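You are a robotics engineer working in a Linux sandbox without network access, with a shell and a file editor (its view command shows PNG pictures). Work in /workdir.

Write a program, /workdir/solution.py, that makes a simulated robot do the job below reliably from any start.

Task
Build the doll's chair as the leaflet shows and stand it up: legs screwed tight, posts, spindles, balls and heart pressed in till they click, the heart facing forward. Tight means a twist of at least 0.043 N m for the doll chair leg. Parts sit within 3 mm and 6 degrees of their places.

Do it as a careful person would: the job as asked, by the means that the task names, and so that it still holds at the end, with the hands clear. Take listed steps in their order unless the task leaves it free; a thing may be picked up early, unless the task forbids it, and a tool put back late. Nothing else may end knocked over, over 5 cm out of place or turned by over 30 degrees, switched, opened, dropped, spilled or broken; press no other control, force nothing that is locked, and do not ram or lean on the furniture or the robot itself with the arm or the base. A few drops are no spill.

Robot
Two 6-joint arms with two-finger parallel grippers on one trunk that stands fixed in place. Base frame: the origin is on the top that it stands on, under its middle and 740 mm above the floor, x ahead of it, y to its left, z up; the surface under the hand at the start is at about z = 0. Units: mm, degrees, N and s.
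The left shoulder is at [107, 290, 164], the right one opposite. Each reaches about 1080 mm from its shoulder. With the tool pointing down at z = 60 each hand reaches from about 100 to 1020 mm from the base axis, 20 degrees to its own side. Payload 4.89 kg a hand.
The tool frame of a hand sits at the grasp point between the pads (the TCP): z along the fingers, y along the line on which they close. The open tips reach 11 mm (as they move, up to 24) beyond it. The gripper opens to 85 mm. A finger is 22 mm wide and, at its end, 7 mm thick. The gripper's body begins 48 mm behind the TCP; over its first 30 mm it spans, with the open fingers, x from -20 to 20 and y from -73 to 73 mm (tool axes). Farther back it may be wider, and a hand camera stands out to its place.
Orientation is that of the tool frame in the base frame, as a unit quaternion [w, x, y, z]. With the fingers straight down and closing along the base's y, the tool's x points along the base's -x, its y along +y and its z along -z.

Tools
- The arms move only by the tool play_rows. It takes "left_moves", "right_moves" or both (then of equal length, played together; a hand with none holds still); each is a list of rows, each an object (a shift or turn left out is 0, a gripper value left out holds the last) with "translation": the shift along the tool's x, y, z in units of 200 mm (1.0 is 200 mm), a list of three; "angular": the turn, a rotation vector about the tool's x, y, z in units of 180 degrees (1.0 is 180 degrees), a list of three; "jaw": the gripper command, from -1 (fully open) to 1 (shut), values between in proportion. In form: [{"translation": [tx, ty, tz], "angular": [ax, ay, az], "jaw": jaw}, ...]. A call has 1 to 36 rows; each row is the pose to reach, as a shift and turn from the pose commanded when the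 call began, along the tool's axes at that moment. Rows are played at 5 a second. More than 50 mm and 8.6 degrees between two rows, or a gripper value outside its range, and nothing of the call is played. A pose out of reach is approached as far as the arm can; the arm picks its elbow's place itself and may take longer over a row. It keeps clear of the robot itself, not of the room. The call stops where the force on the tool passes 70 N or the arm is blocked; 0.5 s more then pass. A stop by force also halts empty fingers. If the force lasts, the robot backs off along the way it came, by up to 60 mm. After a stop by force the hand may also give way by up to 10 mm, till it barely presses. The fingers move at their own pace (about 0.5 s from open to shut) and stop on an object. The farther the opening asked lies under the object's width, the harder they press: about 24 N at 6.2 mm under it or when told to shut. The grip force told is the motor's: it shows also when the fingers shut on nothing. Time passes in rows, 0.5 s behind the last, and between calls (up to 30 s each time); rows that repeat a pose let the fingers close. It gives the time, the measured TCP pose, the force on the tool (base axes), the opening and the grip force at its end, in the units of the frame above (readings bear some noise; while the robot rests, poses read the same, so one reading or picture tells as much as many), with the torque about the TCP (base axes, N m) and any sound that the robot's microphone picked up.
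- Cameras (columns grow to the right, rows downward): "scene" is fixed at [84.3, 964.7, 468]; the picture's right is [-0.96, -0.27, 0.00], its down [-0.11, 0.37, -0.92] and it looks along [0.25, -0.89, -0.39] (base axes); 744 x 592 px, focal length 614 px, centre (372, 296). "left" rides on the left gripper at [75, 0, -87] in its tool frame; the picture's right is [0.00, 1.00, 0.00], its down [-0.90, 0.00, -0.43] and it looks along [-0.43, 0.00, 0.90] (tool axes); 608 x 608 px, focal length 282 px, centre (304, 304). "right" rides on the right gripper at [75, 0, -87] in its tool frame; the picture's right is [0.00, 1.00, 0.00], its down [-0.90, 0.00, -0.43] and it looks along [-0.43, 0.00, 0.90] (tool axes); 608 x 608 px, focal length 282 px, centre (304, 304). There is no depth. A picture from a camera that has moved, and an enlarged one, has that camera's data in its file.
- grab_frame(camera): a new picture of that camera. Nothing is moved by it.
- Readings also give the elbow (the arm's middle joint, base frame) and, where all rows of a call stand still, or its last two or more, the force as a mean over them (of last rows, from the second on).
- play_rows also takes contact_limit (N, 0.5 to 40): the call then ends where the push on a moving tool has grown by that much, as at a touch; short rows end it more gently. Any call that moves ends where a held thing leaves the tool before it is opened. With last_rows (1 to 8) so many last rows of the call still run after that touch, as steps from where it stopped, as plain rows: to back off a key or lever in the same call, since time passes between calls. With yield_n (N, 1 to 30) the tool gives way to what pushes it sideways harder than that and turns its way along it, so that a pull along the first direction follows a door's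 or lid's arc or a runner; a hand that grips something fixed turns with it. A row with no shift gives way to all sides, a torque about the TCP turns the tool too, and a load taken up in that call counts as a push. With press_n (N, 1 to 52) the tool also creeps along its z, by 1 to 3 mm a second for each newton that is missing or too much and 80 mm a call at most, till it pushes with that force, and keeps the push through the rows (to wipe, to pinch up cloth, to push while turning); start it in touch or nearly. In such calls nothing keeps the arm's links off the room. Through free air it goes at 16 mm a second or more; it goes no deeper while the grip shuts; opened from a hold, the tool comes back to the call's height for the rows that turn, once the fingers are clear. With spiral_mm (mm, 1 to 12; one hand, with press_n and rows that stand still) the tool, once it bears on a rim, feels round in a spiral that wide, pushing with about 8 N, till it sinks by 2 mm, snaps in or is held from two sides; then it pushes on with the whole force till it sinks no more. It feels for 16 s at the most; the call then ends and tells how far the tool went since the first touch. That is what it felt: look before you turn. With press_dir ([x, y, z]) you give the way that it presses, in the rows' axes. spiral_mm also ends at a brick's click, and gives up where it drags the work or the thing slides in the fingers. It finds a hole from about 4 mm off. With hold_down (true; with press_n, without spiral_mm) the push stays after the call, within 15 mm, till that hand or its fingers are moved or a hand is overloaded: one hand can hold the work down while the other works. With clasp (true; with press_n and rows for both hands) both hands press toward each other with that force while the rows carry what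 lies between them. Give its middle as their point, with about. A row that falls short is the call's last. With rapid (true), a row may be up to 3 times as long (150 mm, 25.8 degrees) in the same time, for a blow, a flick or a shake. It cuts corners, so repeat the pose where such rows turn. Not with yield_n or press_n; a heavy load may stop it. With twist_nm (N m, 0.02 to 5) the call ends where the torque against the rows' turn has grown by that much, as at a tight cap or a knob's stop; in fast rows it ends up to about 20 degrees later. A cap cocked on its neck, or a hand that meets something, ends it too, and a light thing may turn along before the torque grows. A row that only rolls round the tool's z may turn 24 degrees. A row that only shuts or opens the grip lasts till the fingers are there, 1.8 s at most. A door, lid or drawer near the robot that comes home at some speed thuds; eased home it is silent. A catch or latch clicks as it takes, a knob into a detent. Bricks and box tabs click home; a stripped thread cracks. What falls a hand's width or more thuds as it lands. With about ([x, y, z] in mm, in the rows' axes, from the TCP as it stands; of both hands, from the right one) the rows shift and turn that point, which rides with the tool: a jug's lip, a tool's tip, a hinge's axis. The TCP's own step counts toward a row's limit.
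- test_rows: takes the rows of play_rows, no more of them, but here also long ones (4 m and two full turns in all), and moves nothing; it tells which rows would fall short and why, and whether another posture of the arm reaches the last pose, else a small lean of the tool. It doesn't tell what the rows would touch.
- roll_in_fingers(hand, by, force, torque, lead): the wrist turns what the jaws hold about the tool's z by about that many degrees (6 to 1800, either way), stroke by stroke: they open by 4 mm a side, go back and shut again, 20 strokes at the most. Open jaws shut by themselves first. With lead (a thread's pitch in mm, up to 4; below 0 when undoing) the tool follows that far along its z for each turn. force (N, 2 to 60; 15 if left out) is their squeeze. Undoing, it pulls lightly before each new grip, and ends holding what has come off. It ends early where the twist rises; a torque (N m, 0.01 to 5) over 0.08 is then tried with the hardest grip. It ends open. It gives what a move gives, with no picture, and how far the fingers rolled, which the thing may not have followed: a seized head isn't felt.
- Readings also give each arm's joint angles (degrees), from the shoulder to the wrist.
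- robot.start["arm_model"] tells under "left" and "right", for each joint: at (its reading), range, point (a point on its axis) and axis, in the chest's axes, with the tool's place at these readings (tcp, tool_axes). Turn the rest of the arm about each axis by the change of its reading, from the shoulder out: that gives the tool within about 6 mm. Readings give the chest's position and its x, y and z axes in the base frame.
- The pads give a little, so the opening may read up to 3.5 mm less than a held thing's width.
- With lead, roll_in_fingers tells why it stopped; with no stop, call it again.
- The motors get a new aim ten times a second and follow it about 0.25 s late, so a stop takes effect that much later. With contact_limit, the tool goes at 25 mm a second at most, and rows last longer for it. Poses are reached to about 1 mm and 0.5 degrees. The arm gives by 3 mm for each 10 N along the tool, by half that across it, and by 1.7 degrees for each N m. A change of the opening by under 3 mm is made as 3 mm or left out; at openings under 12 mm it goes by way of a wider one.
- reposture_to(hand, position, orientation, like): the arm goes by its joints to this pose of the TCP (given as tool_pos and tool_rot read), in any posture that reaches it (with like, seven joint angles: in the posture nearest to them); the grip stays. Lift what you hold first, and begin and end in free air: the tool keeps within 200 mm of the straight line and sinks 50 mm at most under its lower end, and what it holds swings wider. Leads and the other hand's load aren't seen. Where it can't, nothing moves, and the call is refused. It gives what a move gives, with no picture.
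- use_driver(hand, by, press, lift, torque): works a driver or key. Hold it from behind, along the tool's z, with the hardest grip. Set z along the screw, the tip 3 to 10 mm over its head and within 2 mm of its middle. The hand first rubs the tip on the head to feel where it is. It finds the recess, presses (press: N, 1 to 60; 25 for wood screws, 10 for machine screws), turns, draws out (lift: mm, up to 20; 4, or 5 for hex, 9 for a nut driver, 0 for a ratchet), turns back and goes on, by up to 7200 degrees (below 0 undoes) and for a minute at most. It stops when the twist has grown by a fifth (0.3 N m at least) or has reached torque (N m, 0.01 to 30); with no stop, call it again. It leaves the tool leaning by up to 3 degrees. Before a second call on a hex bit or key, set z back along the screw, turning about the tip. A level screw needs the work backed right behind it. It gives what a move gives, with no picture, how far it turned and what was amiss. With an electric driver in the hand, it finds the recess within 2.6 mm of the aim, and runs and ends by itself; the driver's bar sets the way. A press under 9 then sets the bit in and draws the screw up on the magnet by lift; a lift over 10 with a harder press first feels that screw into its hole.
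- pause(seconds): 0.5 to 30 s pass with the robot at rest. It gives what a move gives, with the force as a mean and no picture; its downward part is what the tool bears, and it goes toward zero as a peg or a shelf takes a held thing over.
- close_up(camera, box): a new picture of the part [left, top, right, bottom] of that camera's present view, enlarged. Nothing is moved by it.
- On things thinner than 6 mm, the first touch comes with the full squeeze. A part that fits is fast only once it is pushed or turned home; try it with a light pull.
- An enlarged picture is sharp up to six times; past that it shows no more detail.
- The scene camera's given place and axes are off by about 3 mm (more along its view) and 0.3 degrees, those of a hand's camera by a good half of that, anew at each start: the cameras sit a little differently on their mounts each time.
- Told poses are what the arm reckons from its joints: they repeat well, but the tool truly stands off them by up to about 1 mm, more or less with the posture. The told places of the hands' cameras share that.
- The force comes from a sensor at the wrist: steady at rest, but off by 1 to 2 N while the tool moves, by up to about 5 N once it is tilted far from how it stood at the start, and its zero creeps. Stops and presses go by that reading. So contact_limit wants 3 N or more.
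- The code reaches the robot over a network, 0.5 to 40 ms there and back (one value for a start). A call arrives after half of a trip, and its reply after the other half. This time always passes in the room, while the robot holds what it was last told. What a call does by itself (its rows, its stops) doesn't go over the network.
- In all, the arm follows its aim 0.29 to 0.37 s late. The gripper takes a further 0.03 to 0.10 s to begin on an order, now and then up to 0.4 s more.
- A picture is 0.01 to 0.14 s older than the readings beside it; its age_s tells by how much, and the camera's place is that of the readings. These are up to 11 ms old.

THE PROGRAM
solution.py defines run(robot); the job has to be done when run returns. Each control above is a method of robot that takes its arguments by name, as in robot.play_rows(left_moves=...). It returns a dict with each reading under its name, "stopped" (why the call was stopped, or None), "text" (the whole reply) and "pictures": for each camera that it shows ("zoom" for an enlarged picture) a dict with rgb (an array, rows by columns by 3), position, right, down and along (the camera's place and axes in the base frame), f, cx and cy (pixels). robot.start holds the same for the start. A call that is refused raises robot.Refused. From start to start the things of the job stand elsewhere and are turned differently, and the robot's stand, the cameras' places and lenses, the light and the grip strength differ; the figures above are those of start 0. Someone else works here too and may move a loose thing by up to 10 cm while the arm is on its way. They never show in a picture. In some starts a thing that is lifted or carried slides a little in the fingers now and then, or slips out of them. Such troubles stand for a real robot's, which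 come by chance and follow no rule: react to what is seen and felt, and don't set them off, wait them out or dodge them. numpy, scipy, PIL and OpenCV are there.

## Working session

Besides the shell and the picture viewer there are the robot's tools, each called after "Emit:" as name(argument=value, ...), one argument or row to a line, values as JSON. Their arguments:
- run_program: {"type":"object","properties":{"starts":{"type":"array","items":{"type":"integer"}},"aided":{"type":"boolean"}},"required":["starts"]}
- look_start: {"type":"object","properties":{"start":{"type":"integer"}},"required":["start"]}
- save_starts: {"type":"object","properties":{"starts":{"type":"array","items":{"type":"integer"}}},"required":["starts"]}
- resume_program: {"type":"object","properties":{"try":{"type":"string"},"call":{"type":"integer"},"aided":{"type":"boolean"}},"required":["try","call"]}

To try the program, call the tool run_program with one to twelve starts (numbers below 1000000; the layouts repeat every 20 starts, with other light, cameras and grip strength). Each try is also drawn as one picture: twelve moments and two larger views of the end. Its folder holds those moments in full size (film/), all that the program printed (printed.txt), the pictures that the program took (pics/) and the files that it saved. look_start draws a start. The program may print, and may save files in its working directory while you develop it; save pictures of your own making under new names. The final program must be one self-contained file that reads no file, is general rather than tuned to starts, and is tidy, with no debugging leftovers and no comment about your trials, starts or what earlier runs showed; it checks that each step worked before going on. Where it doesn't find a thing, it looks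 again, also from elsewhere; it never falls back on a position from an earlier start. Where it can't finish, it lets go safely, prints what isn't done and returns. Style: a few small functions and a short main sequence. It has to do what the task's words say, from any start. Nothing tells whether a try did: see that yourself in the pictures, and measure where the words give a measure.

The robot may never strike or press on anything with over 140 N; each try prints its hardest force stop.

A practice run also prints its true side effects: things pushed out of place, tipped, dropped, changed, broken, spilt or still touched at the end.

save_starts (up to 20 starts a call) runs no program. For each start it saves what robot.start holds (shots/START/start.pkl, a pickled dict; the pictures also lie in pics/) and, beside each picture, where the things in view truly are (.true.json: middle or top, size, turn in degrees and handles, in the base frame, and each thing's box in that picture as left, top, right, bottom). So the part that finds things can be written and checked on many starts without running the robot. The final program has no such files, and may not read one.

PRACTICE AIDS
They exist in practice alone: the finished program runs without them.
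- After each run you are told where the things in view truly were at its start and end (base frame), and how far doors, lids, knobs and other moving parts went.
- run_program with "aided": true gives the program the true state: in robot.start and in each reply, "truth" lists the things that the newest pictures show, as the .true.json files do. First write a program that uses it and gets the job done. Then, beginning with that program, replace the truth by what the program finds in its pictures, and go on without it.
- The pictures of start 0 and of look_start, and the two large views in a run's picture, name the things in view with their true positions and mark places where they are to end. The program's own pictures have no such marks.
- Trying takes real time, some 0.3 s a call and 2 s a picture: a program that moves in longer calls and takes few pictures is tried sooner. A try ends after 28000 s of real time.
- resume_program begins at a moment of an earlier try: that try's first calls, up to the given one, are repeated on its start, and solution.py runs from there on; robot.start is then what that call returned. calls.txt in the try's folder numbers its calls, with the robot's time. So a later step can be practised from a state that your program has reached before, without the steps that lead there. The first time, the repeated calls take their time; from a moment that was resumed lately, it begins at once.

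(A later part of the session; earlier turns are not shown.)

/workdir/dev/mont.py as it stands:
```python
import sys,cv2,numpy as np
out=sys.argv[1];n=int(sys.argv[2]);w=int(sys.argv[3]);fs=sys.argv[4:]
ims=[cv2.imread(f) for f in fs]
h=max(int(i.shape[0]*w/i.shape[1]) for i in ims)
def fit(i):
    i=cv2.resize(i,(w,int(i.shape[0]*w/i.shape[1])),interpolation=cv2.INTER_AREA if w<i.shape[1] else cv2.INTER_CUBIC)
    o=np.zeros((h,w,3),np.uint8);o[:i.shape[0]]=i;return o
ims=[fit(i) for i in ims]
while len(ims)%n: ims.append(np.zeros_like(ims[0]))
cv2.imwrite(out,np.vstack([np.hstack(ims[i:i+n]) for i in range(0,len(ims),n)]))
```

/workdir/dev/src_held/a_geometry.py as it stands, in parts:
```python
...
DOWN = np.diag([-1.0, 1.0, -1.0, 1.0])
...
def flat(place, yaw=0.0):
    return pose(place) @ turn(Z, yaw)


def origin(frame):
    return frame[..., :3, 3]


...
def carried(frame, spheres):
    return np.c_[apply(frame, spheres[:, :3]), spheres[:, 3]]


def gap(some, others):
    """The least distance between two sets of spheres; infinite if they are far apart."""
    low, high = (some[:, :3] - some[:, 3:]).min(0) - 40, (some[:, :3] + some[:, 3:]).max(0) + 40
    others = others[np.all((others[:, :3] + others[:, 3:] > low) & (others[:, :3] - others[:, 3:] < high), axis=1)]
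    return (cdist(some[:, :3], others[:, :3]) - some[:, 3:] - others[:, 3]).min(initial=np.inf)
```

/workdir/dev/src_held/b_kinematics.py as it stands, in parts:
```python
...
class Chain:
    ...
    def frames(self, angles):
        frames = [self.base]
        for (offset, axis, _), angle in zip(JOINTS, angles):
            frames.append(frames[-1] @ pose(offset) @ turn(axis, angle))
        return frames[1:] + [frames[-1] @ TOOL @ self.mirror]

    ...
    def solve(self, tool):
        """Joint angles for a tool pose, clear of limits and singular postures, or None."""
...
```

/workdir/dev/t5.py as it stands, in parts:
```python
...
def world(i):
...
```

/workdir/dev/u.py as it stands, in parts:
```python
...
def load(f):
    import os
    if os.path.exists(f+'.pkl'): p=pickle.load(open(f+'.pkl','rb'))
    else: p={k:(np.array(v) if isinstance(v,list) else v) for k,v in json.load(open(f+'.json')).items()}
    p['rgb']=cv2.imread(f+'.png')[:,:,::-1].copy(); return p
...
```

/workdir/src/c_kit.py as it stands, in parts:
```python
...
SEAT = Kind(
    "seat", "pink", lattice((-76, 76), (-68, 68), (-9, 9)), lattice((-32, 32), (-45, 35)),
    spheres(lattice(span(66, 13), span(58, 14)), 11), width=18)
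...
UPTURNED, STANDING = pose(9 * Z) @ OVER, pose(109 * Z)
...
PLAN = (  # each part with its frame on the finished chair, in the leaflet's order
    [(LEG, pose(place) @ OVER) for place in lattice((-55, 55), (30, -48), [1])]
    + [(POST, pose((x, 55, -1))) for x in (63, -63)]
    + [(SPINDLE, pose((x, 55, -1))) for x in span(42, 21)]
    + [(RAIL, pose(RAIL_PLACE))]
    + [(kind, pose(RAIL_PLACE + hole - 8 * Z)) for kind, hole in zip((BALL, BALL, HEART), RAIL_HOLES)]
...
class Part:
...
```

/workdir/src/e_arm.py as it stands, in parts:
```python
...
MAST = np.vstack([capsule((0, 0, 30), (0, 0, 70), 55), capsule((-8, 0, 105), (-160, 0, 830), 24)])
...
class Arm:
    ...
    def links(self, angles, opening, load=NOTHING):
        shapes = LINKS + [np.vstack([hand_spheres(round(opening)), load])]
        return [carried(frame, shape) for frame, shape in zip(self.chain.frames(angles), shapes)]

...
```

```bash
cd /workdir; dev/lg 025_start3 440 540 220; dev/mv 025_start3 470 520 | cut -c1-260
```

```text
[443|835] line_up l spindle s=0.43 d=[0.6 0.7] r=[-0.] at [381.8 110.7 120.9] err=[0.6 0.6 -0.1] dyaw=0.0 tilt=0
[446|840] in after 3 calls, off [0.3 -0.3 4.7]
[447|840] ['press', 'press_home'] ['heard: snap']
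[450|845] DONE 10 real 645s
[450|845] grip 0s left spindle [227. -162.3 10.] lean 0
[452|849] pick l spindle s=0.33 d=[0.5 5.9] r=[-0.] at [231.4 -166.2 10.] err=[1.4 -0.2] dyaw=0.0 tilt=0
[458|861] sight_chair l seat s=0.33 d=[-0.4 0.] r=[0.1] at [422.5 91.2 109.] err=[0.5 0.2] dyaw=0.0 tilt=0
[460|866] sight_hole l seat s=0.84 d=[0. -0.1] r=[-0.] at [422.6 91.2 109.] err=[0.6 0.2] dyaw=0.0 tilt=0
[464|871] line_up l spindle s=0.45 d=[0.8 0.6] r=[0.] at [381. 130.7 120.9] err=[0.8 -0.4 -0.1] dyaw=0.0 tilt=0
[467|875] in after 3 calls, off [-0.4 -0.2 5.3]
[468|875] ['press', 'press_home'] ['heard: snap']
[471|880] DONE 11 real 678s
[471|880] grip 0s right top rail [443.9 -99.8] lean 0
[474|890] pick r top rail s=0.86 d=[1. -2.2] r=[-0.] at [441.5 -99.9] err=[-0.5 0.1] dyaw=0.2 tilt=0
[480|901] sight_chair r seat s=0.44 d=[-0.3 1.] r=[-0.2] at [421.6 90.9 109.] err=[-0.4 -0.1] dyaw=-0.2 tilt=0
[482|904] sight_chair r seat s=0.43 d=[-0.2 0.1] r=[0.] at [421.5 90.7 109.] err=[-0.5 -0.3] dyaw=-0.2 tilt=0
[483|904] line_up r top rail s=0.45 d=[-0.3 -0.6] r=[0.] at [400.1 32.1 264.3] err=[-0.9 0.1 0.3] dyaw=-0.2 tilt=0
[487|912] in after 4 calls, off [0.1 -0.4 2.3]
[492|919] DONE 12 real 717s
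[492|919] grip 0s right ball [278.1 397.4] lean 0
[494|923] pick r ball s=0.53 d=[-0.1 -1.6] r=[0.] at [276.6 397.1] err=[-0.4 0.1] dyaw=0.0 tilt=0
[497|927] ['travel', 'look_round'] ['heard: thud, thud']
[517|975] find_loose l ball s=0.75 d=[0.3 -0.7] r=[0.] at [278.3 397.3] err=[1.3 0.3] dyaw=0.0 tilt=0
[519|979] find_loose l ball s=0.67 d=[1.5 0.1] r=[0.] at [195.5 142.1] err=[1.5 0.1] dyaw=0.0 tilt=0
[521|982] find_loose l heart s=0.68 d=[1.7 0.5] r=[-4.5] at [187.2 285.6] err=[1.2 0.6] dyaw=-0.4 tilt=0
[521|982] survey 55s 1306 leg [312 268]; spin [204 -172]; seat [437 34]; fini [448 -416]; ball [278 397]; ball [195 142]; hear [187 286]
[521|982] grip 0s left ball [195.5 142.1] lean 0
[523|986] pick l ball s=0.32 d=[-1.9 -0.9] r=[0.] at [193.4 142.3] err=[-0.6 0.3] dyaw=0.0 tilt=0
[529|997] sight_chair l seat NONE s=0.17 d=[0.2 -1.5] r=[-4.7] at [435.4 34. 109.] err=[175.4 -42. 41.] dyaw=-3.1 tilt=90
[470|878.8] l release<fit p=[365.5,131.8,224.9] q6=-61.8 F=[-0.2,0.2,0.3] T=[-0.03,-0.04,0.04] w=18.5 g=0.1 
[471|880.1] l fit p=[365.1,131.9,280.7] q6=-61.9 F=[0.0,0.7,-0.6] T=[-0.1,-0.02,-0.01] w=18.5 g=0.1 
[472|884.5] l travel<park p=[-13.5,254.1,489.2] q6=-19.7 F=[0.2,-0.2,-0.1] T=[0.04,0.01,0.03] w=18.5 g=0.1 
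[473|890.0] r travel<pick p=[444.1,-99.4,86.6] q6=138.0 F=[0.3,0.1,1.6] T=[-0.02,0.03,0.01] w=28.7 g=0.1 
[475|891.2] r pick<fit p=[441.2,-99.8,82.4] q6=138.1 F=[0.2,0.7,1.5] T=[-0.11,0.03,0.01] w=29.0 g=0.0 
[476|894.7] r pick<fit {6} p=[441.4,-99.7,27.2] q6=138.1 F=[-0.6,-0.3,1.0] T=[0.05,-0.09,0.01] w=28.7 g=0.1 
[477|895.8] r grasp<pick p=[441.4,-99.7,27.2] q6=138.1 F=[-0.4,-0.3,1.2] T=[0.04,-0.07,0.01] w=16.1 g=41.9 
[478|897.0] r pick<fit p=[441.8,-100.1,46.7] q6=138.0 F=[0.2,-0.2,-0.3] T=[0.03,0.03,-0.01] w=16.1 g=41.7 held err=[-0.1 -0.3 -0.5] dyaw=0.2 tilt=0
[479|900.6] r travel<line_up p=[400.7,32.7,330.1] q6=126.9 F=[0.2,-0.3,0.6] T=[0.04,0.0,-0.01] w=16.1 g=42.2 held err=[-0.1 -0.4 -0.1] dyaw=0.3 tilt=0
[481|904.2] r line_up<fit p=[400.5,31.9,291.5] q6=127.4 F=[-0.7,-0.9,1.2] T=[0.13,-0.11,0.02] w=16.1 g=41.8 held err=[-0.3 -0.2 0.3] dyaw=-0.2 tilt=0
[484|907.6] r settle<feel_in p=[366.6,89.6,279.3] q6=134.0 F=[0.3,-1.3,0.1] T=[0.17,0.03,0.02] w=16.1 g=41.8 held err=[-0.8 -0.2 0.1] dyaw=-0.2 tilt=0
[485|908.9] r settle<feel_in p=[367.4,88.4,280.2] q6=133.9 F=[0.2,-1.0,0.5] T=[0.13,0.02,0.01] w=16.1 g=41.5 held err=[ 0. 0.6 -0. ] dyaw=-0.2 tilt=0
[486|910.2] r settle<feel_in p=[366.4,88.7,280.2] q6=134.0 F=[0.2,-0.9,0.7] T=[0.12,0.02,0.02] w=16.1 g=41.4 held err=[ 0. -0.1 -0. ] dyaw=-0.2 tilt=0
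[487|912.2] r touch<feel_in {3} p=[366.5,88.7,267.5] q6=134.0 F=[-0.2,0.0,1.0] T=[0.01,-0.03,0.01] w=16.1 g=41.4 held err=[ 0.1 -0.1 0.3] dyaw=-0.2 tilt=0
[488|913.4] r touch<seat_rail {3} p=[366.2,88.6,265.2] q6=134.0 F=[0.5,-0.2,1.8] T=[0.01,0.06,0.01] w=16.1 g=41.9 STOP held err=[-0.2 -0.2 -0. ] dyaw=-0.2 tilt=0
[489|914.9] r press<seat_rail {12} p=[366.1,88.8,265.1] q6=134.0 F=[-1.0,-0.9,10.9] T=[-0.06,0.03,-0.01] w=16.1 g=42.0 held err=[-0.3 -0. -0.1] dyaw=-0.2 tilt=0
[490|916.4] r press<fit {1} p=[366.1,88.8,265.3] q6=134.0 F=[0.4,-0.3,1.1] T=[0.04,0.06,0.02] w=16.1 g=42.0 held err=[-0.3 -0. 0.1] dyaw=-0.2 tilt=0
[491|917.5] r release<fit p=[366.1,88.8,265.3] q6=134.0 F=[0.5,-0.4,1.3] T=[0.05,0.07,0.01] w=25.9 g=0.1 
[492|918.8] r fit p=[366.1,88.5,320.5] q6=134.0 F=[0.0,0.1,0.4] T=[-0.04,0.0,0.0] w=25.9 g=0.0 
[493|923.2] r travel<pick p=[277.4,396.7,93.9] q6=141.1 F=[0.2,-0.7,1.7] T=[0.08,0.02,0.02] w=31.8 g=0.0 
[495|924.2] r pick<fit p=[276.7,397.5,88.9] q6=141.1 F=[0.0,-0.7,1.2] T=[0.09,0.0,0.02] w=31.8 g=0.0 
[496|927.1] r pick<fit {6} p=[276.0,401.0,53.8] q6=141.1 F=[0.0,-0.5,1.6] T=[0.08,0.0,-0.02] w=32.5 g=0.0 the right forearm leant on something,up to 72 N | hardest press of base,trunk or arm so far: 7
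[497|933.8] r travel<look_round p=[371.6,-222.3,418.8] q6=10.3 F=[0.1,0.3,0.7] T=[-0.03,0.01,0.0] w=31.8 g=0.1 heard: thud,thud | hardest press of base,trunk or arm so far: 71 N | stops so far: 1 
[500|937.0] r travel<look_round p=[449.7,-40.4,433.8] q6=29.7 F=[0.2,-0.2,0.9] T=[0.02,0.01,-0.01] w=31.8 g=0.0 hardest press of base,trunk or arm so far: 71 N | stops so far: 1 
[503|938.4] r look_round<survey p=[449.8,4.9,435.2] q6=33.8 F=[-0.2,0.4,1.1] T=[-0.06,-0.04,0.0] w=31.8 g=0.0 hardest press of base,trunk or arm so far: 71 N | stops so far: 1 
[506|943.5] r travel<park p=[-12.4,-258.6,481.0] q6=73.7 F=[1.5,0.4,-0.2] T=[-0.07,0.22,0.0] w=31.8 g=0.0 hardest press of base,trunk or arm so far: 71 N | stops so far: 1 
[507|947.8] l travel<look_round p=[375.4,218.9,430.8] q6=12.2 F=[-0.8,-0.4,0.1] T=[0.04,-0.12,0.02] w=18.5 g=0.1 hardest press of base,trunk or arm so far: 71 N | stops so far: 1 
[510|950.4] l travel<look_round p=[479.9,226.5,430.2] q6=8.6 F=[-0.1,-0.1,0.1] T=[-0.01,-0.03,0.03] w=18.5 g=0.1 hardest press of base,trunk or arm so far: 71 N | stops so far: 1 
[513|951.9] l look_round<survey p=[480.2,181.5,430.0] q6=14.2 F=[-0.6,0.5,0.0] T=[-0.11,-0.07,0.0] w=18.5 g=0.0 hardest press of base,trunk or arm so far: 71 N | stops so far: 1 
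[516|975.3] l travel<view_from_above p=[319.8,421.1,330.1] q6=-1.0 F=[0.3,-0.5,0.3] T=[0.07,0.03,0.02] w=18.5 g=0.2 hardest press of base,trunk or arm so far: 71 N | stops so far: 1 
[518|979.2] l travel<view_from_above p=[240.1,116.7,329.4] q6=7.8 F=[0.3,0.4,-0.1] T=[-0.06,0.02,-0.01] w=18.5 g=0.0 hardest press of base,trunk or arm so far: 71 N | stops so far: 1 
[520|982.4] l travel<view_from_above p=[236.1,283.2,329.7] q6=1.2 F=[-0.2,-0.2,0.1] T=[0.02,-0.05,0.04] w=18.5 g=0.1 hardest press of base,trunk or arm so far: 71 N | stops so far: 1 
```

```bash
cd /workdir; dev/lg 025_start1 205 260 220; dev/mv 025_start1 218 232 | cut -c1-300
```

```text
[222|398] DONE 3 real 311s
[222|398] grip 0s left leg [207.8 302.1 10.] lean 0
[224|403] pick l leg s=0.59 d=[-1.1 -1.8] r=[-0.] at [209.4 303.5 10.] err=[0.4 -0.5] dyaw=0.0 tilt=180
[246|435] survey 26s 1393 spin [304 -92]; post [351 -71]; post [297 -143]; spin [324 -107]; spin [325 -23]; spin [298 -59]; spin [270 -95]; spin [243 -131]; seat [343 108]; leg [244 280]; leg [208 302]
[246|435] grip 0s left leg [207.8 302.1 10.] lean 0
[248|448] pick l leg s=0.60 d=[-1.2 -1.9] r=[0.] at [209.5 303.5 10.] err=[0.5 -0.5] dyaw=0.0 tilt=180
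[218|392.9] l roll<screw {12} p=[372.4,163.7,111.2] q6=67.1 F=[-2.4,1.8,10.9] T=[-0.04,0.21,0.08] w=16.1 g=28.0 held err=[-1.1 0.1 -1.6] dyaw=0.0 tilt=180
[219|394.3] l roll<screw {12} p=[372.4,163.6,110.5] q6=58.9 F=[-2.9,1.6,10.9] T=[-0.03,0.11,0.09] w=16.1 g=27.7 held err=[-1.1 0.1 -2.3] dyaw=0.0 tilt=180
[220|395.8] l press<fit {1} p=[372.4,163.6,110.5] q6=58.9 F=[0.1,0.5,-0.1] T=[-0.05,0.07,0.05] w=16.1 g=27.7 held err=[-1.1 0.1 -2.3] dyaw=0.0 tilt=180
[221|396.8] l release<fit p=[372.2,163.7,109.5] q6=58.9 F=[0.4,0.3,0.1] T=[-0.04,0.08,0.02] w=25.5 g=0.1 
[222|398.0] l fit p=[371.7,163.9,165.2] q6=58.9 F=[0.7,0.5,-0.6] T=[-0.07,0.12,0.0] w=25.5 g=0.0 
[223|403.3] l travel<pick p=[208.2,301.3,162.0] q6=156.9 F=[1.1,0.6,-0.2] T=[-0.07,0.18,0.01] w=30.8 g=0.0 
[225|404.4] l pick<fit p=[208.4,303.5,159.0] q6=156.0 F=[0.8,0.4,0.4] T=[-0.05,0.13,0.02] w=30.8 g=0.0 
[226|406.8] l pick<fit {6} p=[209.4,303.7,122.5] q6=155.9 F=[0.8,0.6,0.5] T=[-0.07,0.13,0.01] w=30.8 g=0.0 left hand out of reach,approached as far as the arm can: row 9 (row 9: the arm would meet the
[227|411.1] l travel<park p=[-14.1,260.0,488.5] q6=150.9 F=[0.9,0.4,0.1] T=[-0.04,0.14,0.0] w=30.8 g=0.2 
[228|417.1] r travel<look_round p=[375.4,-213.8,431.0] q6=12.2 F=[0.2,0.0,-0.5] T=[-0.02,0.04,0.0] w=30.4 g=0.1 
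[231|420.1] r travel<look_round p=[449.2,-39.5,430.4] q6=29.9 F=[0.0,-0.9,-0.6] T=[0.11,-0.01,0.01] w=30.4 g=0.1 
```

```bash
cd /workdir; grep -a '^\[226|' runs/025_start1/moves.txt; grep -a '^\[496|' runs/025_start3/moves.txt; cat dev/mv dev/lg dev/rep.py dev/lib.py dev/t5.py dev/t7.py; cat runs/025_start3/printed.txt | head -20; grep -a stand runs/025_start3/log.txt
```

```text
[226|406.8] l pick<fit {'contact_limit': 6} p=[209.4, 303.7, 122.5] q6=155.9 F=[0.8, 0.6, 0.5] T=[-0.07, 0.13, 0.01] w=30.8 g=0.0 left hand out of reach, approached as far as the arm can: row 9 (row 9: the arm would meet the robot's body; short by 5.0 mm and 0.0 degrees) 
[496|927.1] r pick<fit {'contact_limit': 6} p=[276.0, 401.0, 53.8] q6=141.1 F=[0.0, -0.5, 1.6] T=[0.08, 0.0, -0.02] w=32.5 g=0.0 the right forearm leant on something, up to 72 N | hardest press of base, trunk or arm so far: 71 N | stops so far: 1 | stopped in row 12 (right hand): the arm was blocked (forearm on something outside); the commanded pose is now the measured one 
#!/bin/bash
# mv run from to
awk -v a=$2 -v b=$3 -F'[[|]' '$2>=a && $2<=b' /workdir/runs/$1*/moves.txt | sed -E "s/stopped in row.*(held)/STOP held/; s/stopped in row.*/STOP/; s/\{'(contact_limit|press_n)': /{/; s/, /,/g; s/ +/ /g" | cut -c1-200
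#!/bin/bash
awk -v a=$2 -v b=$3 -F'[[|]' '$2>=a && $2<=b' /workdir/runs/$1/log.txt | sed -E 's/\[ +/[/g; s/ +\]/]/g; s/ +/ /g; s/ r=\[-?0\. -?0\. / r=[/; s/ sight / /; s/ -?0\.\]/]/g' | cut -c1-${4:-150}
def rep(f,a,b,n=1):
    import glob
    f=glob.glob(f'/workdir/src/{f}_*.py')[0] if len(f)==1 else f
    s=open(f).read(); assert s.count(a)>=1,(f,a); assert n==0 or s.count(a)==n,(s.count(a),a); open(f,'w').write(s.replace(a,b))
def fn(f,name,new):
    """replace a def (top-level or method) by new text"""
    import glob,re
    f=glob.glob(f'/workdir/src/{f}_*.py')[0]; s=open(f).read()
    m=re.search(r'^( *)def '+name+r'\(.*?\n(?=\n*(?:\Z|(?!\1 )(?!\n)))',s,re.S|re.M); assert m,name
    new=new.strip('\n')
    open(f,'w').write(s[:m.start()]+(new+'\n'+s[m.end():] if new else s[m.end():].lstrip('\n')))
import glob,sys,pickle,time
sys.path.insert(0,'/workdir/dev')
import u
exec(''.join(open(f).read() for f in sorted(glob.glob('/workdir/src/*.py'))))
np.set_printoptions(precision=2,suppress=True,linewidth=200)
def P(f): 
    d=u.load(f); p=Picture(d,np.eye(4)); p.d=d; return p
# offline planning check on true layouts
from lib import *
import json
KN={'seat':SEAT,'leg':LEG,'post':POST,'spindle':SPINDLE,'rail':RAIL,'finial':BALL,'heart':HEART}
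class Fake:
    def __init__(s,st): s.start=st
    def grab_frame(s,camera): return s.start
def world(i):
    st=pickle.load(open(f'/workdir/shots/{i}/start.pkl','rb')); shop=Shop(Fake(st)); T={}
    for f in glob.glob(f'/workdir/shots/{i}/pics/*.true.json'):
        for t in json.load(open(f))['things']: T[t['name'],tuple(t['centre'])]=t
    for t in T.values():
        k=KN.get(t['name'].split()[-1])
        if k is SEAT: shop.seat.frame=flat(at(t['centre'],0),t['yaw'])@UPTURNED; shop.parts.append(shop.seat)
        elif k: shop.parts.append(Part(k,flat(at(t['centre'],t['foot_top_z'][0]),t['yaw'])))
    L=np.array([origin(p.frame) for p in shop.parts if p.kind is LEG]); shop.parts.append(Part(LEG_HOLDER,flat(at(L.mean(0),0),heading(L[1]-L[0]))))
    Q=np.array([origin(p.frame) for p in shop.parts if p.kind is POST]); shop.parts.append(Part(ROD_HOLDER,flat(at(Q.mean(0),0),heading(Q[1]-Q[0]))@pose(-25*Y)))
    for n in('left','right'): st[n+'_joint angles']=np.insert(PARKED+(n=='left'),2,0)
    return shop
if __name__=='__main__':
  for i in map(int,sys.argv[1:]):
    shop=world(i); t0=time.time(); out=[]
    rings=np.array([origin(shop.seat.frame@s) for k,s in PLAN[:4]]); rods=np.array([origin(p.frame) for p in shop.parts if p.kind in(POST,SPINDLE)])
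    out.append(f'ring-rod {cdist(rings[:,:2],rods[:,:2]).min():.0f}')
    for n,(kind,socket) in enumerate(PLAN):
        try:
            if n==4:
                stand,grip=choose_stand(shop); out.append(f'| {origin(shop.seat.frame)[:2]}->{origin(stand)[:2]} {heading(stand[:,0]):.0f} side{grip[1,0]:.0f} room{stand_room(shop,stand,grip,shop.things(shop.seat)):.0f}|')
                shop.seat.frame=stand; shop.steadying=shop.left; shop.state['left_joint angles']=np.insert(shop.left.chain.solve(stand@grip),2,0); shop.state['left_grip_width']=18
            import lib
            def lg(shop): shop.steadying=None; shop.state['left_joint angles']=np.insert(PARKED,2,0); out.append('letgo')
            lib.let_go_of_chair=lg
            if not any(p.kind is kind for p in shop.parts): out.append('?')
            else:
                arm,part,g=choose_grip(shop,kind,socket); shop.parts.remove(part); out.append(f"{kind.name[0]}{arm.name[0].upper()}{np.degrees(np.arccos(-g[2,2])):.0f}".rstrip('0') if g[2,2]<-.999 else f"{kind.name[0]}{arm.name[0].upper()}{np.degrees(np.arccos(-g[2,2])):.0f}")
        except Trouble as e: out.append(f'!!{e} {[origin(p.frame)[:2].tolist() for p in shop.parts if p.kind is kind]}')
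        shop.seat.fitted.append((kind,socket))
    print(i,f'{time.time()-t0:.0f}s',*out,flush=True)
from lib import *
def redo(run,n,outl=None,reach=None):
    p=P(f'/workdir/runs/{run}/z{n:04d}'); cam,o,f,r,res=pickle.load(open(f'/workdir/runs/{run}/o{n:04d}.pkl','rb')); p.camera=cam
    t=time.time(); fr,s=refine(p,outl or o,f,reach or r)
    print(n,f'old {res[1]:.2f}',origin(inv(f)@res[0]),f'new {s:.2f}',origin(inv(f)@fr),rotvec(inv(f)@fr),f'{time.time()-t:.1f}s')
    im=p.rgb[:,:,::-1].copy()
    for k in outl or o:
        for q in p.project(p.rim(apply(fr,k),60)[0]): cv2.circle(im,tuple(np.rint(q).clip(-999,2000).astype(int).tolist()),1,(0,255,0),-1)
    return im
if __name__=='__main__':
    R='017_start6'
    ims=[redo(R,327,POST.foot),redo(R,343),redo(R,69,LEG.foot)]
    for n in (127,186,245): redo(R,n,LEG.foot)
    for n in (25,28,42,45,58,64,68,316,322): redo(R,n)
    cv2.imwrite('m.jpg',np.hstack(ims))
a finger met something at the ball; looking again
the seat is not where it was; looking again
Stopped: not found: seat. Not fitted: ball, ball, heart.
[299|576] stand 5s [420.  90. 109.] 90 1.0
```

```bash
cd /workdir/dev; cat > t10.py <<'E'
from t5 import *
shop=world(3); arm=shop.right
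chair=carried(flat((422,91,0),90)@STANDING,Part(SEAT,None,PLAN[:12]).bulk)
for spin in range(0,360,15):
    a=arm.chain.solve(flat((276.7,397.5,89),spin)@DOWN)
    if a is not None and abs(a[5]-141)<8:
        for z in (89,70,54,34):
            a=arm.chain.solve(flat((276.7,397.5,z),spin)@DOWN); print(z,a,[round(gap(l,chair)) if gap(l,chair)<999 else '-' for l in arm.links(a,32)], origin(np.array(arm.chain.frames(a)))[2:5].round().tolist())
shop=world(1); arm=shop.left
for spin in range(0,360,5):
    a=arm.chain.solve(flat((209.4,303.7,122),spin)@DOWN)
    if a is not None and abs(a[5]-156)<3:
        for z in (122,117,104):
            a=arm.chain.solve(flat((209.4,303.7,z),spin)@DOWN); L=arm.links(a,31); print(spin,z,a,[[round(min(gap(l,k),999)) for l in L[3:]] for k in (L[0],L[1],MAST)])
E
python3 t10.py; grep -a '^\[49[56]|' ../runs/025_start3/calls.txt | head; sed -n 495,497p ../runs/025_start3/calls.txt | cut -c1-300; ls ../runs/025_start3/film ../runs/025_start4/film
```

```text
89 [ 66.04  55.48  45.38 100.86  90.   141.04] ['-', '-', 53, 63, '-', '-', '-'] [[196.0, -97.0, 405.0], [352.0, 255.0, 331.0], [236.0, 306.0, 331.0]]
70 [ 66.04  56.22  46.81 103.02  90.   141.04] ['-', '-', 40, 52, '-', '-', '-'] [[197.0, -94.0, 400.0], [352.0, 255.0, 312.0], [236.0, 306.0, 312.0]]
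54 [ 66.04  56.92  47.86 104.78  90.   141.04] ['-', '-', 30, 44, '-', '-', '-'] [[198.0, -92.0, 396.0], [352.0, 255.0, 296.0], [236.0, 306.0, 296.0]]
34 [ 66.04  57.9   48.98 106.88  90.   141.04] ['-', '-', 19, 38, '-', '-', '-'] [[200.0, -88.0, 390.0], [352.0, 255.0, 276.0], [236.0, 306.0, 276.0]]
165 122 [ -7.2  -57.21 151.61  94.4   90.   157.8 ] [[999, 999, 999, 999], [101, 999, 42, 37], [999, 999, 999, 999]]
165 117 [ -7.2  -57.09 152.33  95.24  90.   157.8 ] [[999, 999, 999, 999], [98, 999, 41, 36], [999, 999, 999, 999]]
165 104 [ -7.2  -56.66 154.21  97.55  90.   157.8 ] [[999, 999, 999, 999], [80, 73, 37, 35], [999, 999, 999, 999]]
495 924.2 s play_rows
496 927.1 s play_rows
497 933.8 s play_rows
../runs/025_start3/film:
00_0s.png
01_45s.png
02_94s.png
03_136s.png
04_189s.png
05_268s.png
06_416s.png
07_585s.png
08_765s.png
09_895s.png
10_1053s.png
11_1190s.png

../runs/025_start4/film:
00_0s.png
01_17s.png
02_44s.png
03_62s.png
04_75s.png
05_98s.png
06_111s.png
07_149s.png
08_177s.png
09_200s.png
10_242s.png
11_276s.png
```

```bash
cd /workdir/dev; python3 - <<'E'
import pickle
for n in (483,494,498,499):
    d=pickle.load(open(f'../runs/025_start3/z{n:04d}.pkl','rb'))
    print(n,[(t['name'][-12:],t['centre'],t['tilt']) for t in d['truth'] if any(k in t['name'] for k in('seat','rail','leaf','cup'))])
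E
python3 mont.py m.jpg 2 744 ../runs/025_start3/film/09_895s.png ../runs/025_start3/film/10_1053s.png
```

```text
483 [('l chair seat', [422.0, 91.0, 109.0], 0), ('air top rail', [401.0, 32.0, 278.0], 0)]
494 [('l chair seat', [422.0, 91.0, 109.0], 0), ('air top rail', [366.0, 89.0, 252.0], 0)]
498 [('l chair seat', [434.0, 77.0, 109.0], 0), ('air top rail', [296.0, -20.0, 8.0], 90)]
499 [('l chair seat', [434.0, 77.0, 109.0], 0), ('air top rail', [296.0, -20.0, 8.0], 90)]
```

View /workdir/dev/m.jpg

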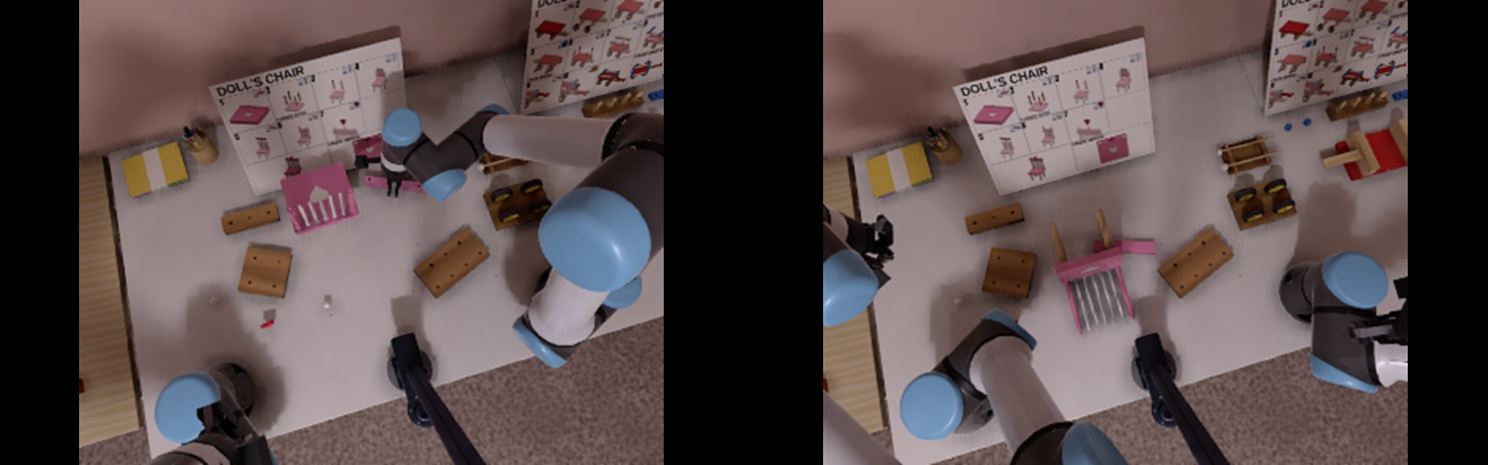

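```bash
cd /workdir/dev; python3 - <<'E'
import pickle,glob,json
for f in sorted(glob.glob('../runs/025_start4/z*.pkl'))[:16]:
    d=pickle.load(open(f,'rb'))
    print(f[-9:-4],d['hand'][0],[(t['centre'],t['tilt']) for t in d['truth'] if 'chair leg' in t['name']])
import numpy as np
for i in range(20):
    T={}
    for f in glob.glob(f'../shots/{i}/pics/*.true.json'):
        for t in json.load(open(f))['things']: T[t['name'],tuple(t['centre'])]=t
    st=pickle.load(open(f'../shots/{i}/start.pkl','rb'))
    L=[t for t in T.values() if 'chair leg' in t['name']]
    R=[t for t in T.values() if 'post' in t['name'] or 'spindle' in t['name']]
    print(i,st['left_joint angles'][:2],st['right_joint angles'][:2],[int(np.hypot(t['centre'][0]-60,t['centre'][1]-420)) for t in L],{t['tilt'] for t in L},min(int(np.hypot(t['centre'][0]-60,t['centre'][1]+420)) for t in R),{t['tilt'] for t in R})
E
python3 mont.py m.jpg 3 600 ../runs/025_start4/film/00_0s.png ../runs/025_start4/film/01_17s.png ../shots/4/pics/000_scene.png; ./mv 025_start4 0 12
```

```text
z0005 r [([152.0, 304.0, 65.0], 180), ([133.0, 243.0, 66.0], 165), ([205.0, 276.0, 65.0], 180), ([177.0, 223.0, 65.0], 180)]
z0006 r [([152.0, 304.0, 65.0], 180), ([133.0, 243.0, 66.0], 165), ([205.0, 276.0, 65.0], 180), ([177.0, 223.0, 65.0], 180)]
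z0008 r [([152.0, 304.0, 65.0], 180), ([133.0, 243.0, 66.0], 165), ([205.0, 276.0, 65.0], 180), ([177.0, 223.0, 65.0], 180)]
z0009 r [([152.0, 304.0, 65.0], 180), ([133.0, 243.0, 66.0], 165), ([205.0, 276.0, 65.0], 180), ([177.0, 223.0, 65.0], 180)]
z0011 r [([152.0, 304.0, 65.0], 180), ([133.0, 243.0, 66.0], 165), ([205.0, 276.0, 65.0], 180), ([177.0, 223.0, 65.0], 180)]
z0012 r [([152.0, 304.0, 65.0], 180), ([133.0, 243.0, 66.0], 165), ([205.0, 276.0, 65.0], 180), ([177.0, 223.0, 65.0], 180)]
z0015 l [([152.0, 304.0, 65.0], 180), ([133.0, 243.0, 66.0], 165), ([205.0, 276.0, 65.0], 180), ([177.0, 223.0, 65.0], 180)]
z0016 l [([152.0, 304.0, 65.0], 180), ([133.0, 243.0, 66.0], 165), ([205.0, 276.0, 65.0], 180), ([177.0, 223.0, 65.0], 180)]
z0018 l [([152.0, 304.0, 65.0], 180), ([133.0, 243.0, 66.0], 165), ([205.0, 276.0, 65.0], 180), ([177.0, 223.0, 65.0], 180)]
z0019 l [([152.0, 304.0, 65.0], 180), ([133.0, 243.0, 66.0], 165), ([205.0, 276.0, 65.0], 180), ([177.0, 223.0, 65.0], 180)]
z0021 l [([152.0, 304.0, 65.0], 180), ([133.0, 243.0, 66.0], 165), ([205.0, 276.0, 65.0], 180), ([177.0, 223.0, 65.0], 180)]
z0022 l [([152.0, 304.0, 65.0], 180), ([133.0, 243.0, 66.0], 165), ([205.0, 276.0, 65.0], 180), ([177.0, 223.0, 65.0], 180)]
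z0024 l [([152.0, 304.0, 65.0], 180), ([133.0, 243.0, 66.0], 165), ([205.0, 276.0, 65.0], 180), ([177.0, 223.0, 65.0], 180)]
z0026 l [([156.0, 306.0, 66.0], 174), ([134.0, 243.0, 66.0], 165), ([205.0, 276.0, 65.0], 180), ([177.0, 223.0, 65.0], 180)]
z0028 l [([152.0, 304.0, 65.0], 180), ([134.0, 242.0, 66.0], 165), ([205.0, 276.0, 65.0], 180), ([177.0, 223.0, 65.0], 180)]
z0031 r [([152.0, 304.0, 65.0], 180), ([134.0, 242.0, 66.0], 165), ([205.0, 276.0, 65.0], 180), ([177.0, 223.0, 65.0], 180)]
0 [-19.8, -1.1] [27.3, 19.5] [176, 209, 232, 257] {180} 318 {0}
1 [-2.8, 1.4] [18.4, 9.2] [188, 237, 231, 273] {180} 342 {0}
2 [21.6, 14.0] [-15.0, -13.5] [191, 239, 234, 275] {180} 277 {0}
3 [-3.4, -0.2] [10.6, 10.7] [261, 270, 321, 327] {180} 227 {0}
4 [0.1, -24.0] [20.2, 11.3] [148, 191, 204, 229] {180, 165} 257 {0}
5 [-15.5, 2.8] [13.9, 4.3] [225, 269, 273, 309] {180} 315 {0}
6 [-25.5, -5.0] [24.2, 16.1] [229, 252, 288, 306] {180} 284 {0}
7 [18.4, 10.5] [-17.0, 10.6] [248, 308, 263, 320] {180} 243 {0}
8 [-9.3, 8.6] [17.6, 9.2] [262, 293, 318, 344] {180} 306 {0}
9 [22.8, 14.1] [-12.5, -20.0] [238, 285, 282, 323] {180} 181 {0}
10 [20.2, 11.7] [-6.1, -14.2] [213, 263, 253, 297] {180} 161 {0}
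11 [3.5, -5.5] [15.0, 6.7] [275, 284, 335, 342] {180} 247 {0}
12 [-13.2, -4.0] [25.4, 3.1] [240, 245, 300, 304] {180} 432 {0}
13 [140.6, -91.1] [39.0, 20.2] [148, 155, 209, 214] {180} 447 {0}
14 [1.3, 17.1] [-7.1, 5.9] [269, 324, 301, 351] {180} 357 {0}
15 [13.8, 4.2] [1.8, 3.3] [268, 300, 323, 350] {180} 402 {0}
16 [-0.3, 15.4] [15.2, 7.4] [221, 273, 260, 305] {180} 256 {0}
17 [8.1, -1.5] [12.7, 4.2] [174, 230, 205, 255] {180} 385 {0}
18 [-8.9, 13.6] [14.8, 6.4] [148, 196, 194, 233] {180} 224 {0}
19 [14.5, 5.2] [-1.6, -9.5] [171, 229, 196, 249] {180} 196 {0}
[3|4.3] l travel<park p=[-12.3,258.7,489.8] q6=40.0 F=[0.5,-0.7,0.2] T=[0.11,0.02,0.01] w=85.1 g=0.1 
[4|7.3] r travel<look_round p=[374.7,-214.7,429.5] q6=12.1 F=[0.3,0.7,0.7] T=[-0.1,0.05,0.01] w=85.1 g=0.0 
[7|10.3] r travel<look_round p=[449.9,-40.4,430.6] q6=29.9 F=[-0.1,0.2,0.9] T=[-0.03,-0.02,0.01] w=85.1 g=0.0 
[10|11.6] r look_round<survey p=[450.2,4.5,430.2] q6=33.9 F=[0.7,-0.1,1.0] T=[0.02,0.06,0.03] w=85.1 g=0.0 
```

View /workdir/dev/m.jpg

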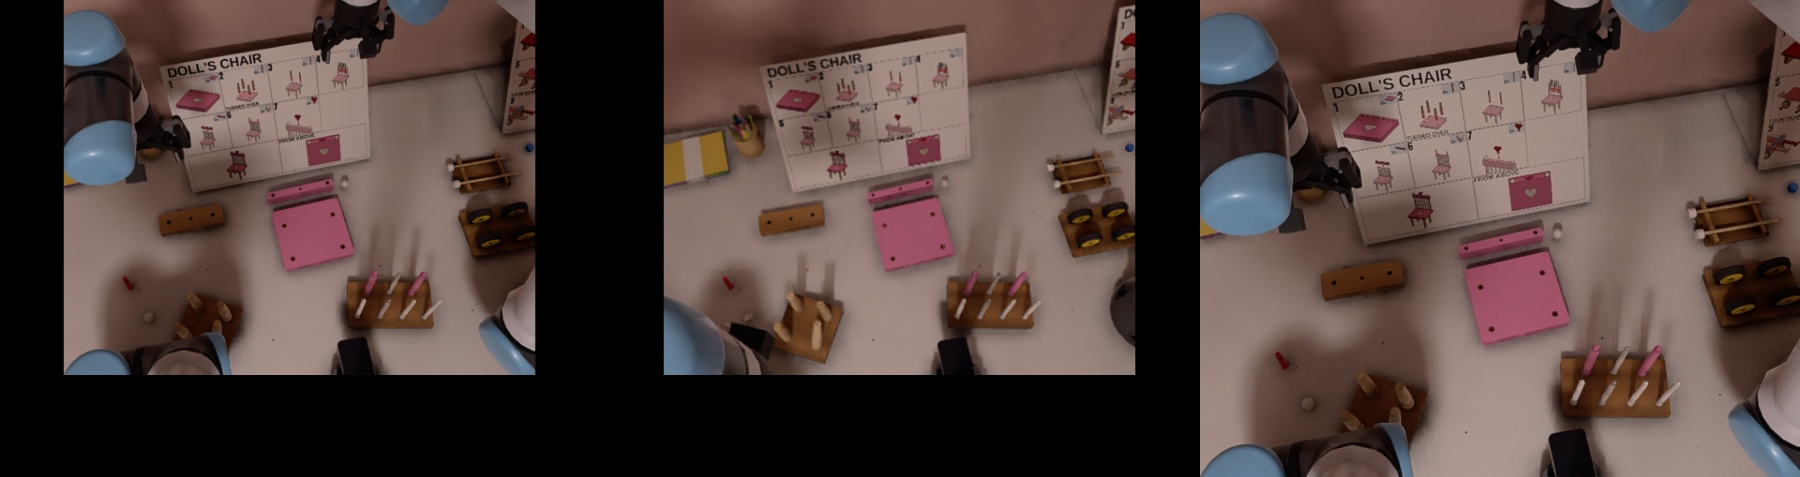

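```bash
cd /workdir/dev; R=../runs/025_start4; python3 mont.py m.jpg 4 400 $R/z0005.png $R/z0006.png $R/z0008.png $R/z0009.png $R/z0015.png $R/z0016.png $R/z0018.png $R/z0019.png; python3 - <<'E'
import glob,json,numpy as np
for key in ('chair leg','post','spindle','chair seat','rail','finial','heart'):
    A=[]
    for i in range(20):
        T={}
        for f in glob.glob(f'../shots/{i}/pics/*.true.json'):
            for t in json.load(open(f))['things']: T[t['name'],tuple(t['centre'])]=t
        A+=[t['centre'][:2] for t in T.values() if key in t['name']]
    print(key,len(A),np.min(A,0),np.max(A,0))
print({t['name'] for t in T.values()})
E
```

```text
chair leg 80 [106. 116.] [386. 512.]
post 40 [ 154. -294.] [462.  52.]
spindle 100 [ 101. -321.] [443.  71.]
chair seat 20 [274. -35.] [400. 289.]
rail 20 [ 149. -155.] [498. 209.]
finial 39 [154. -79.] [545. 617.]
heart 20 [ 186. -114.] [508. 612.]
{'wooden heart', 'doll chair leg', 'doll chair seat', 'chair top rail', 'chair back post', 'chair ball finial', 'chair spindle'}
```

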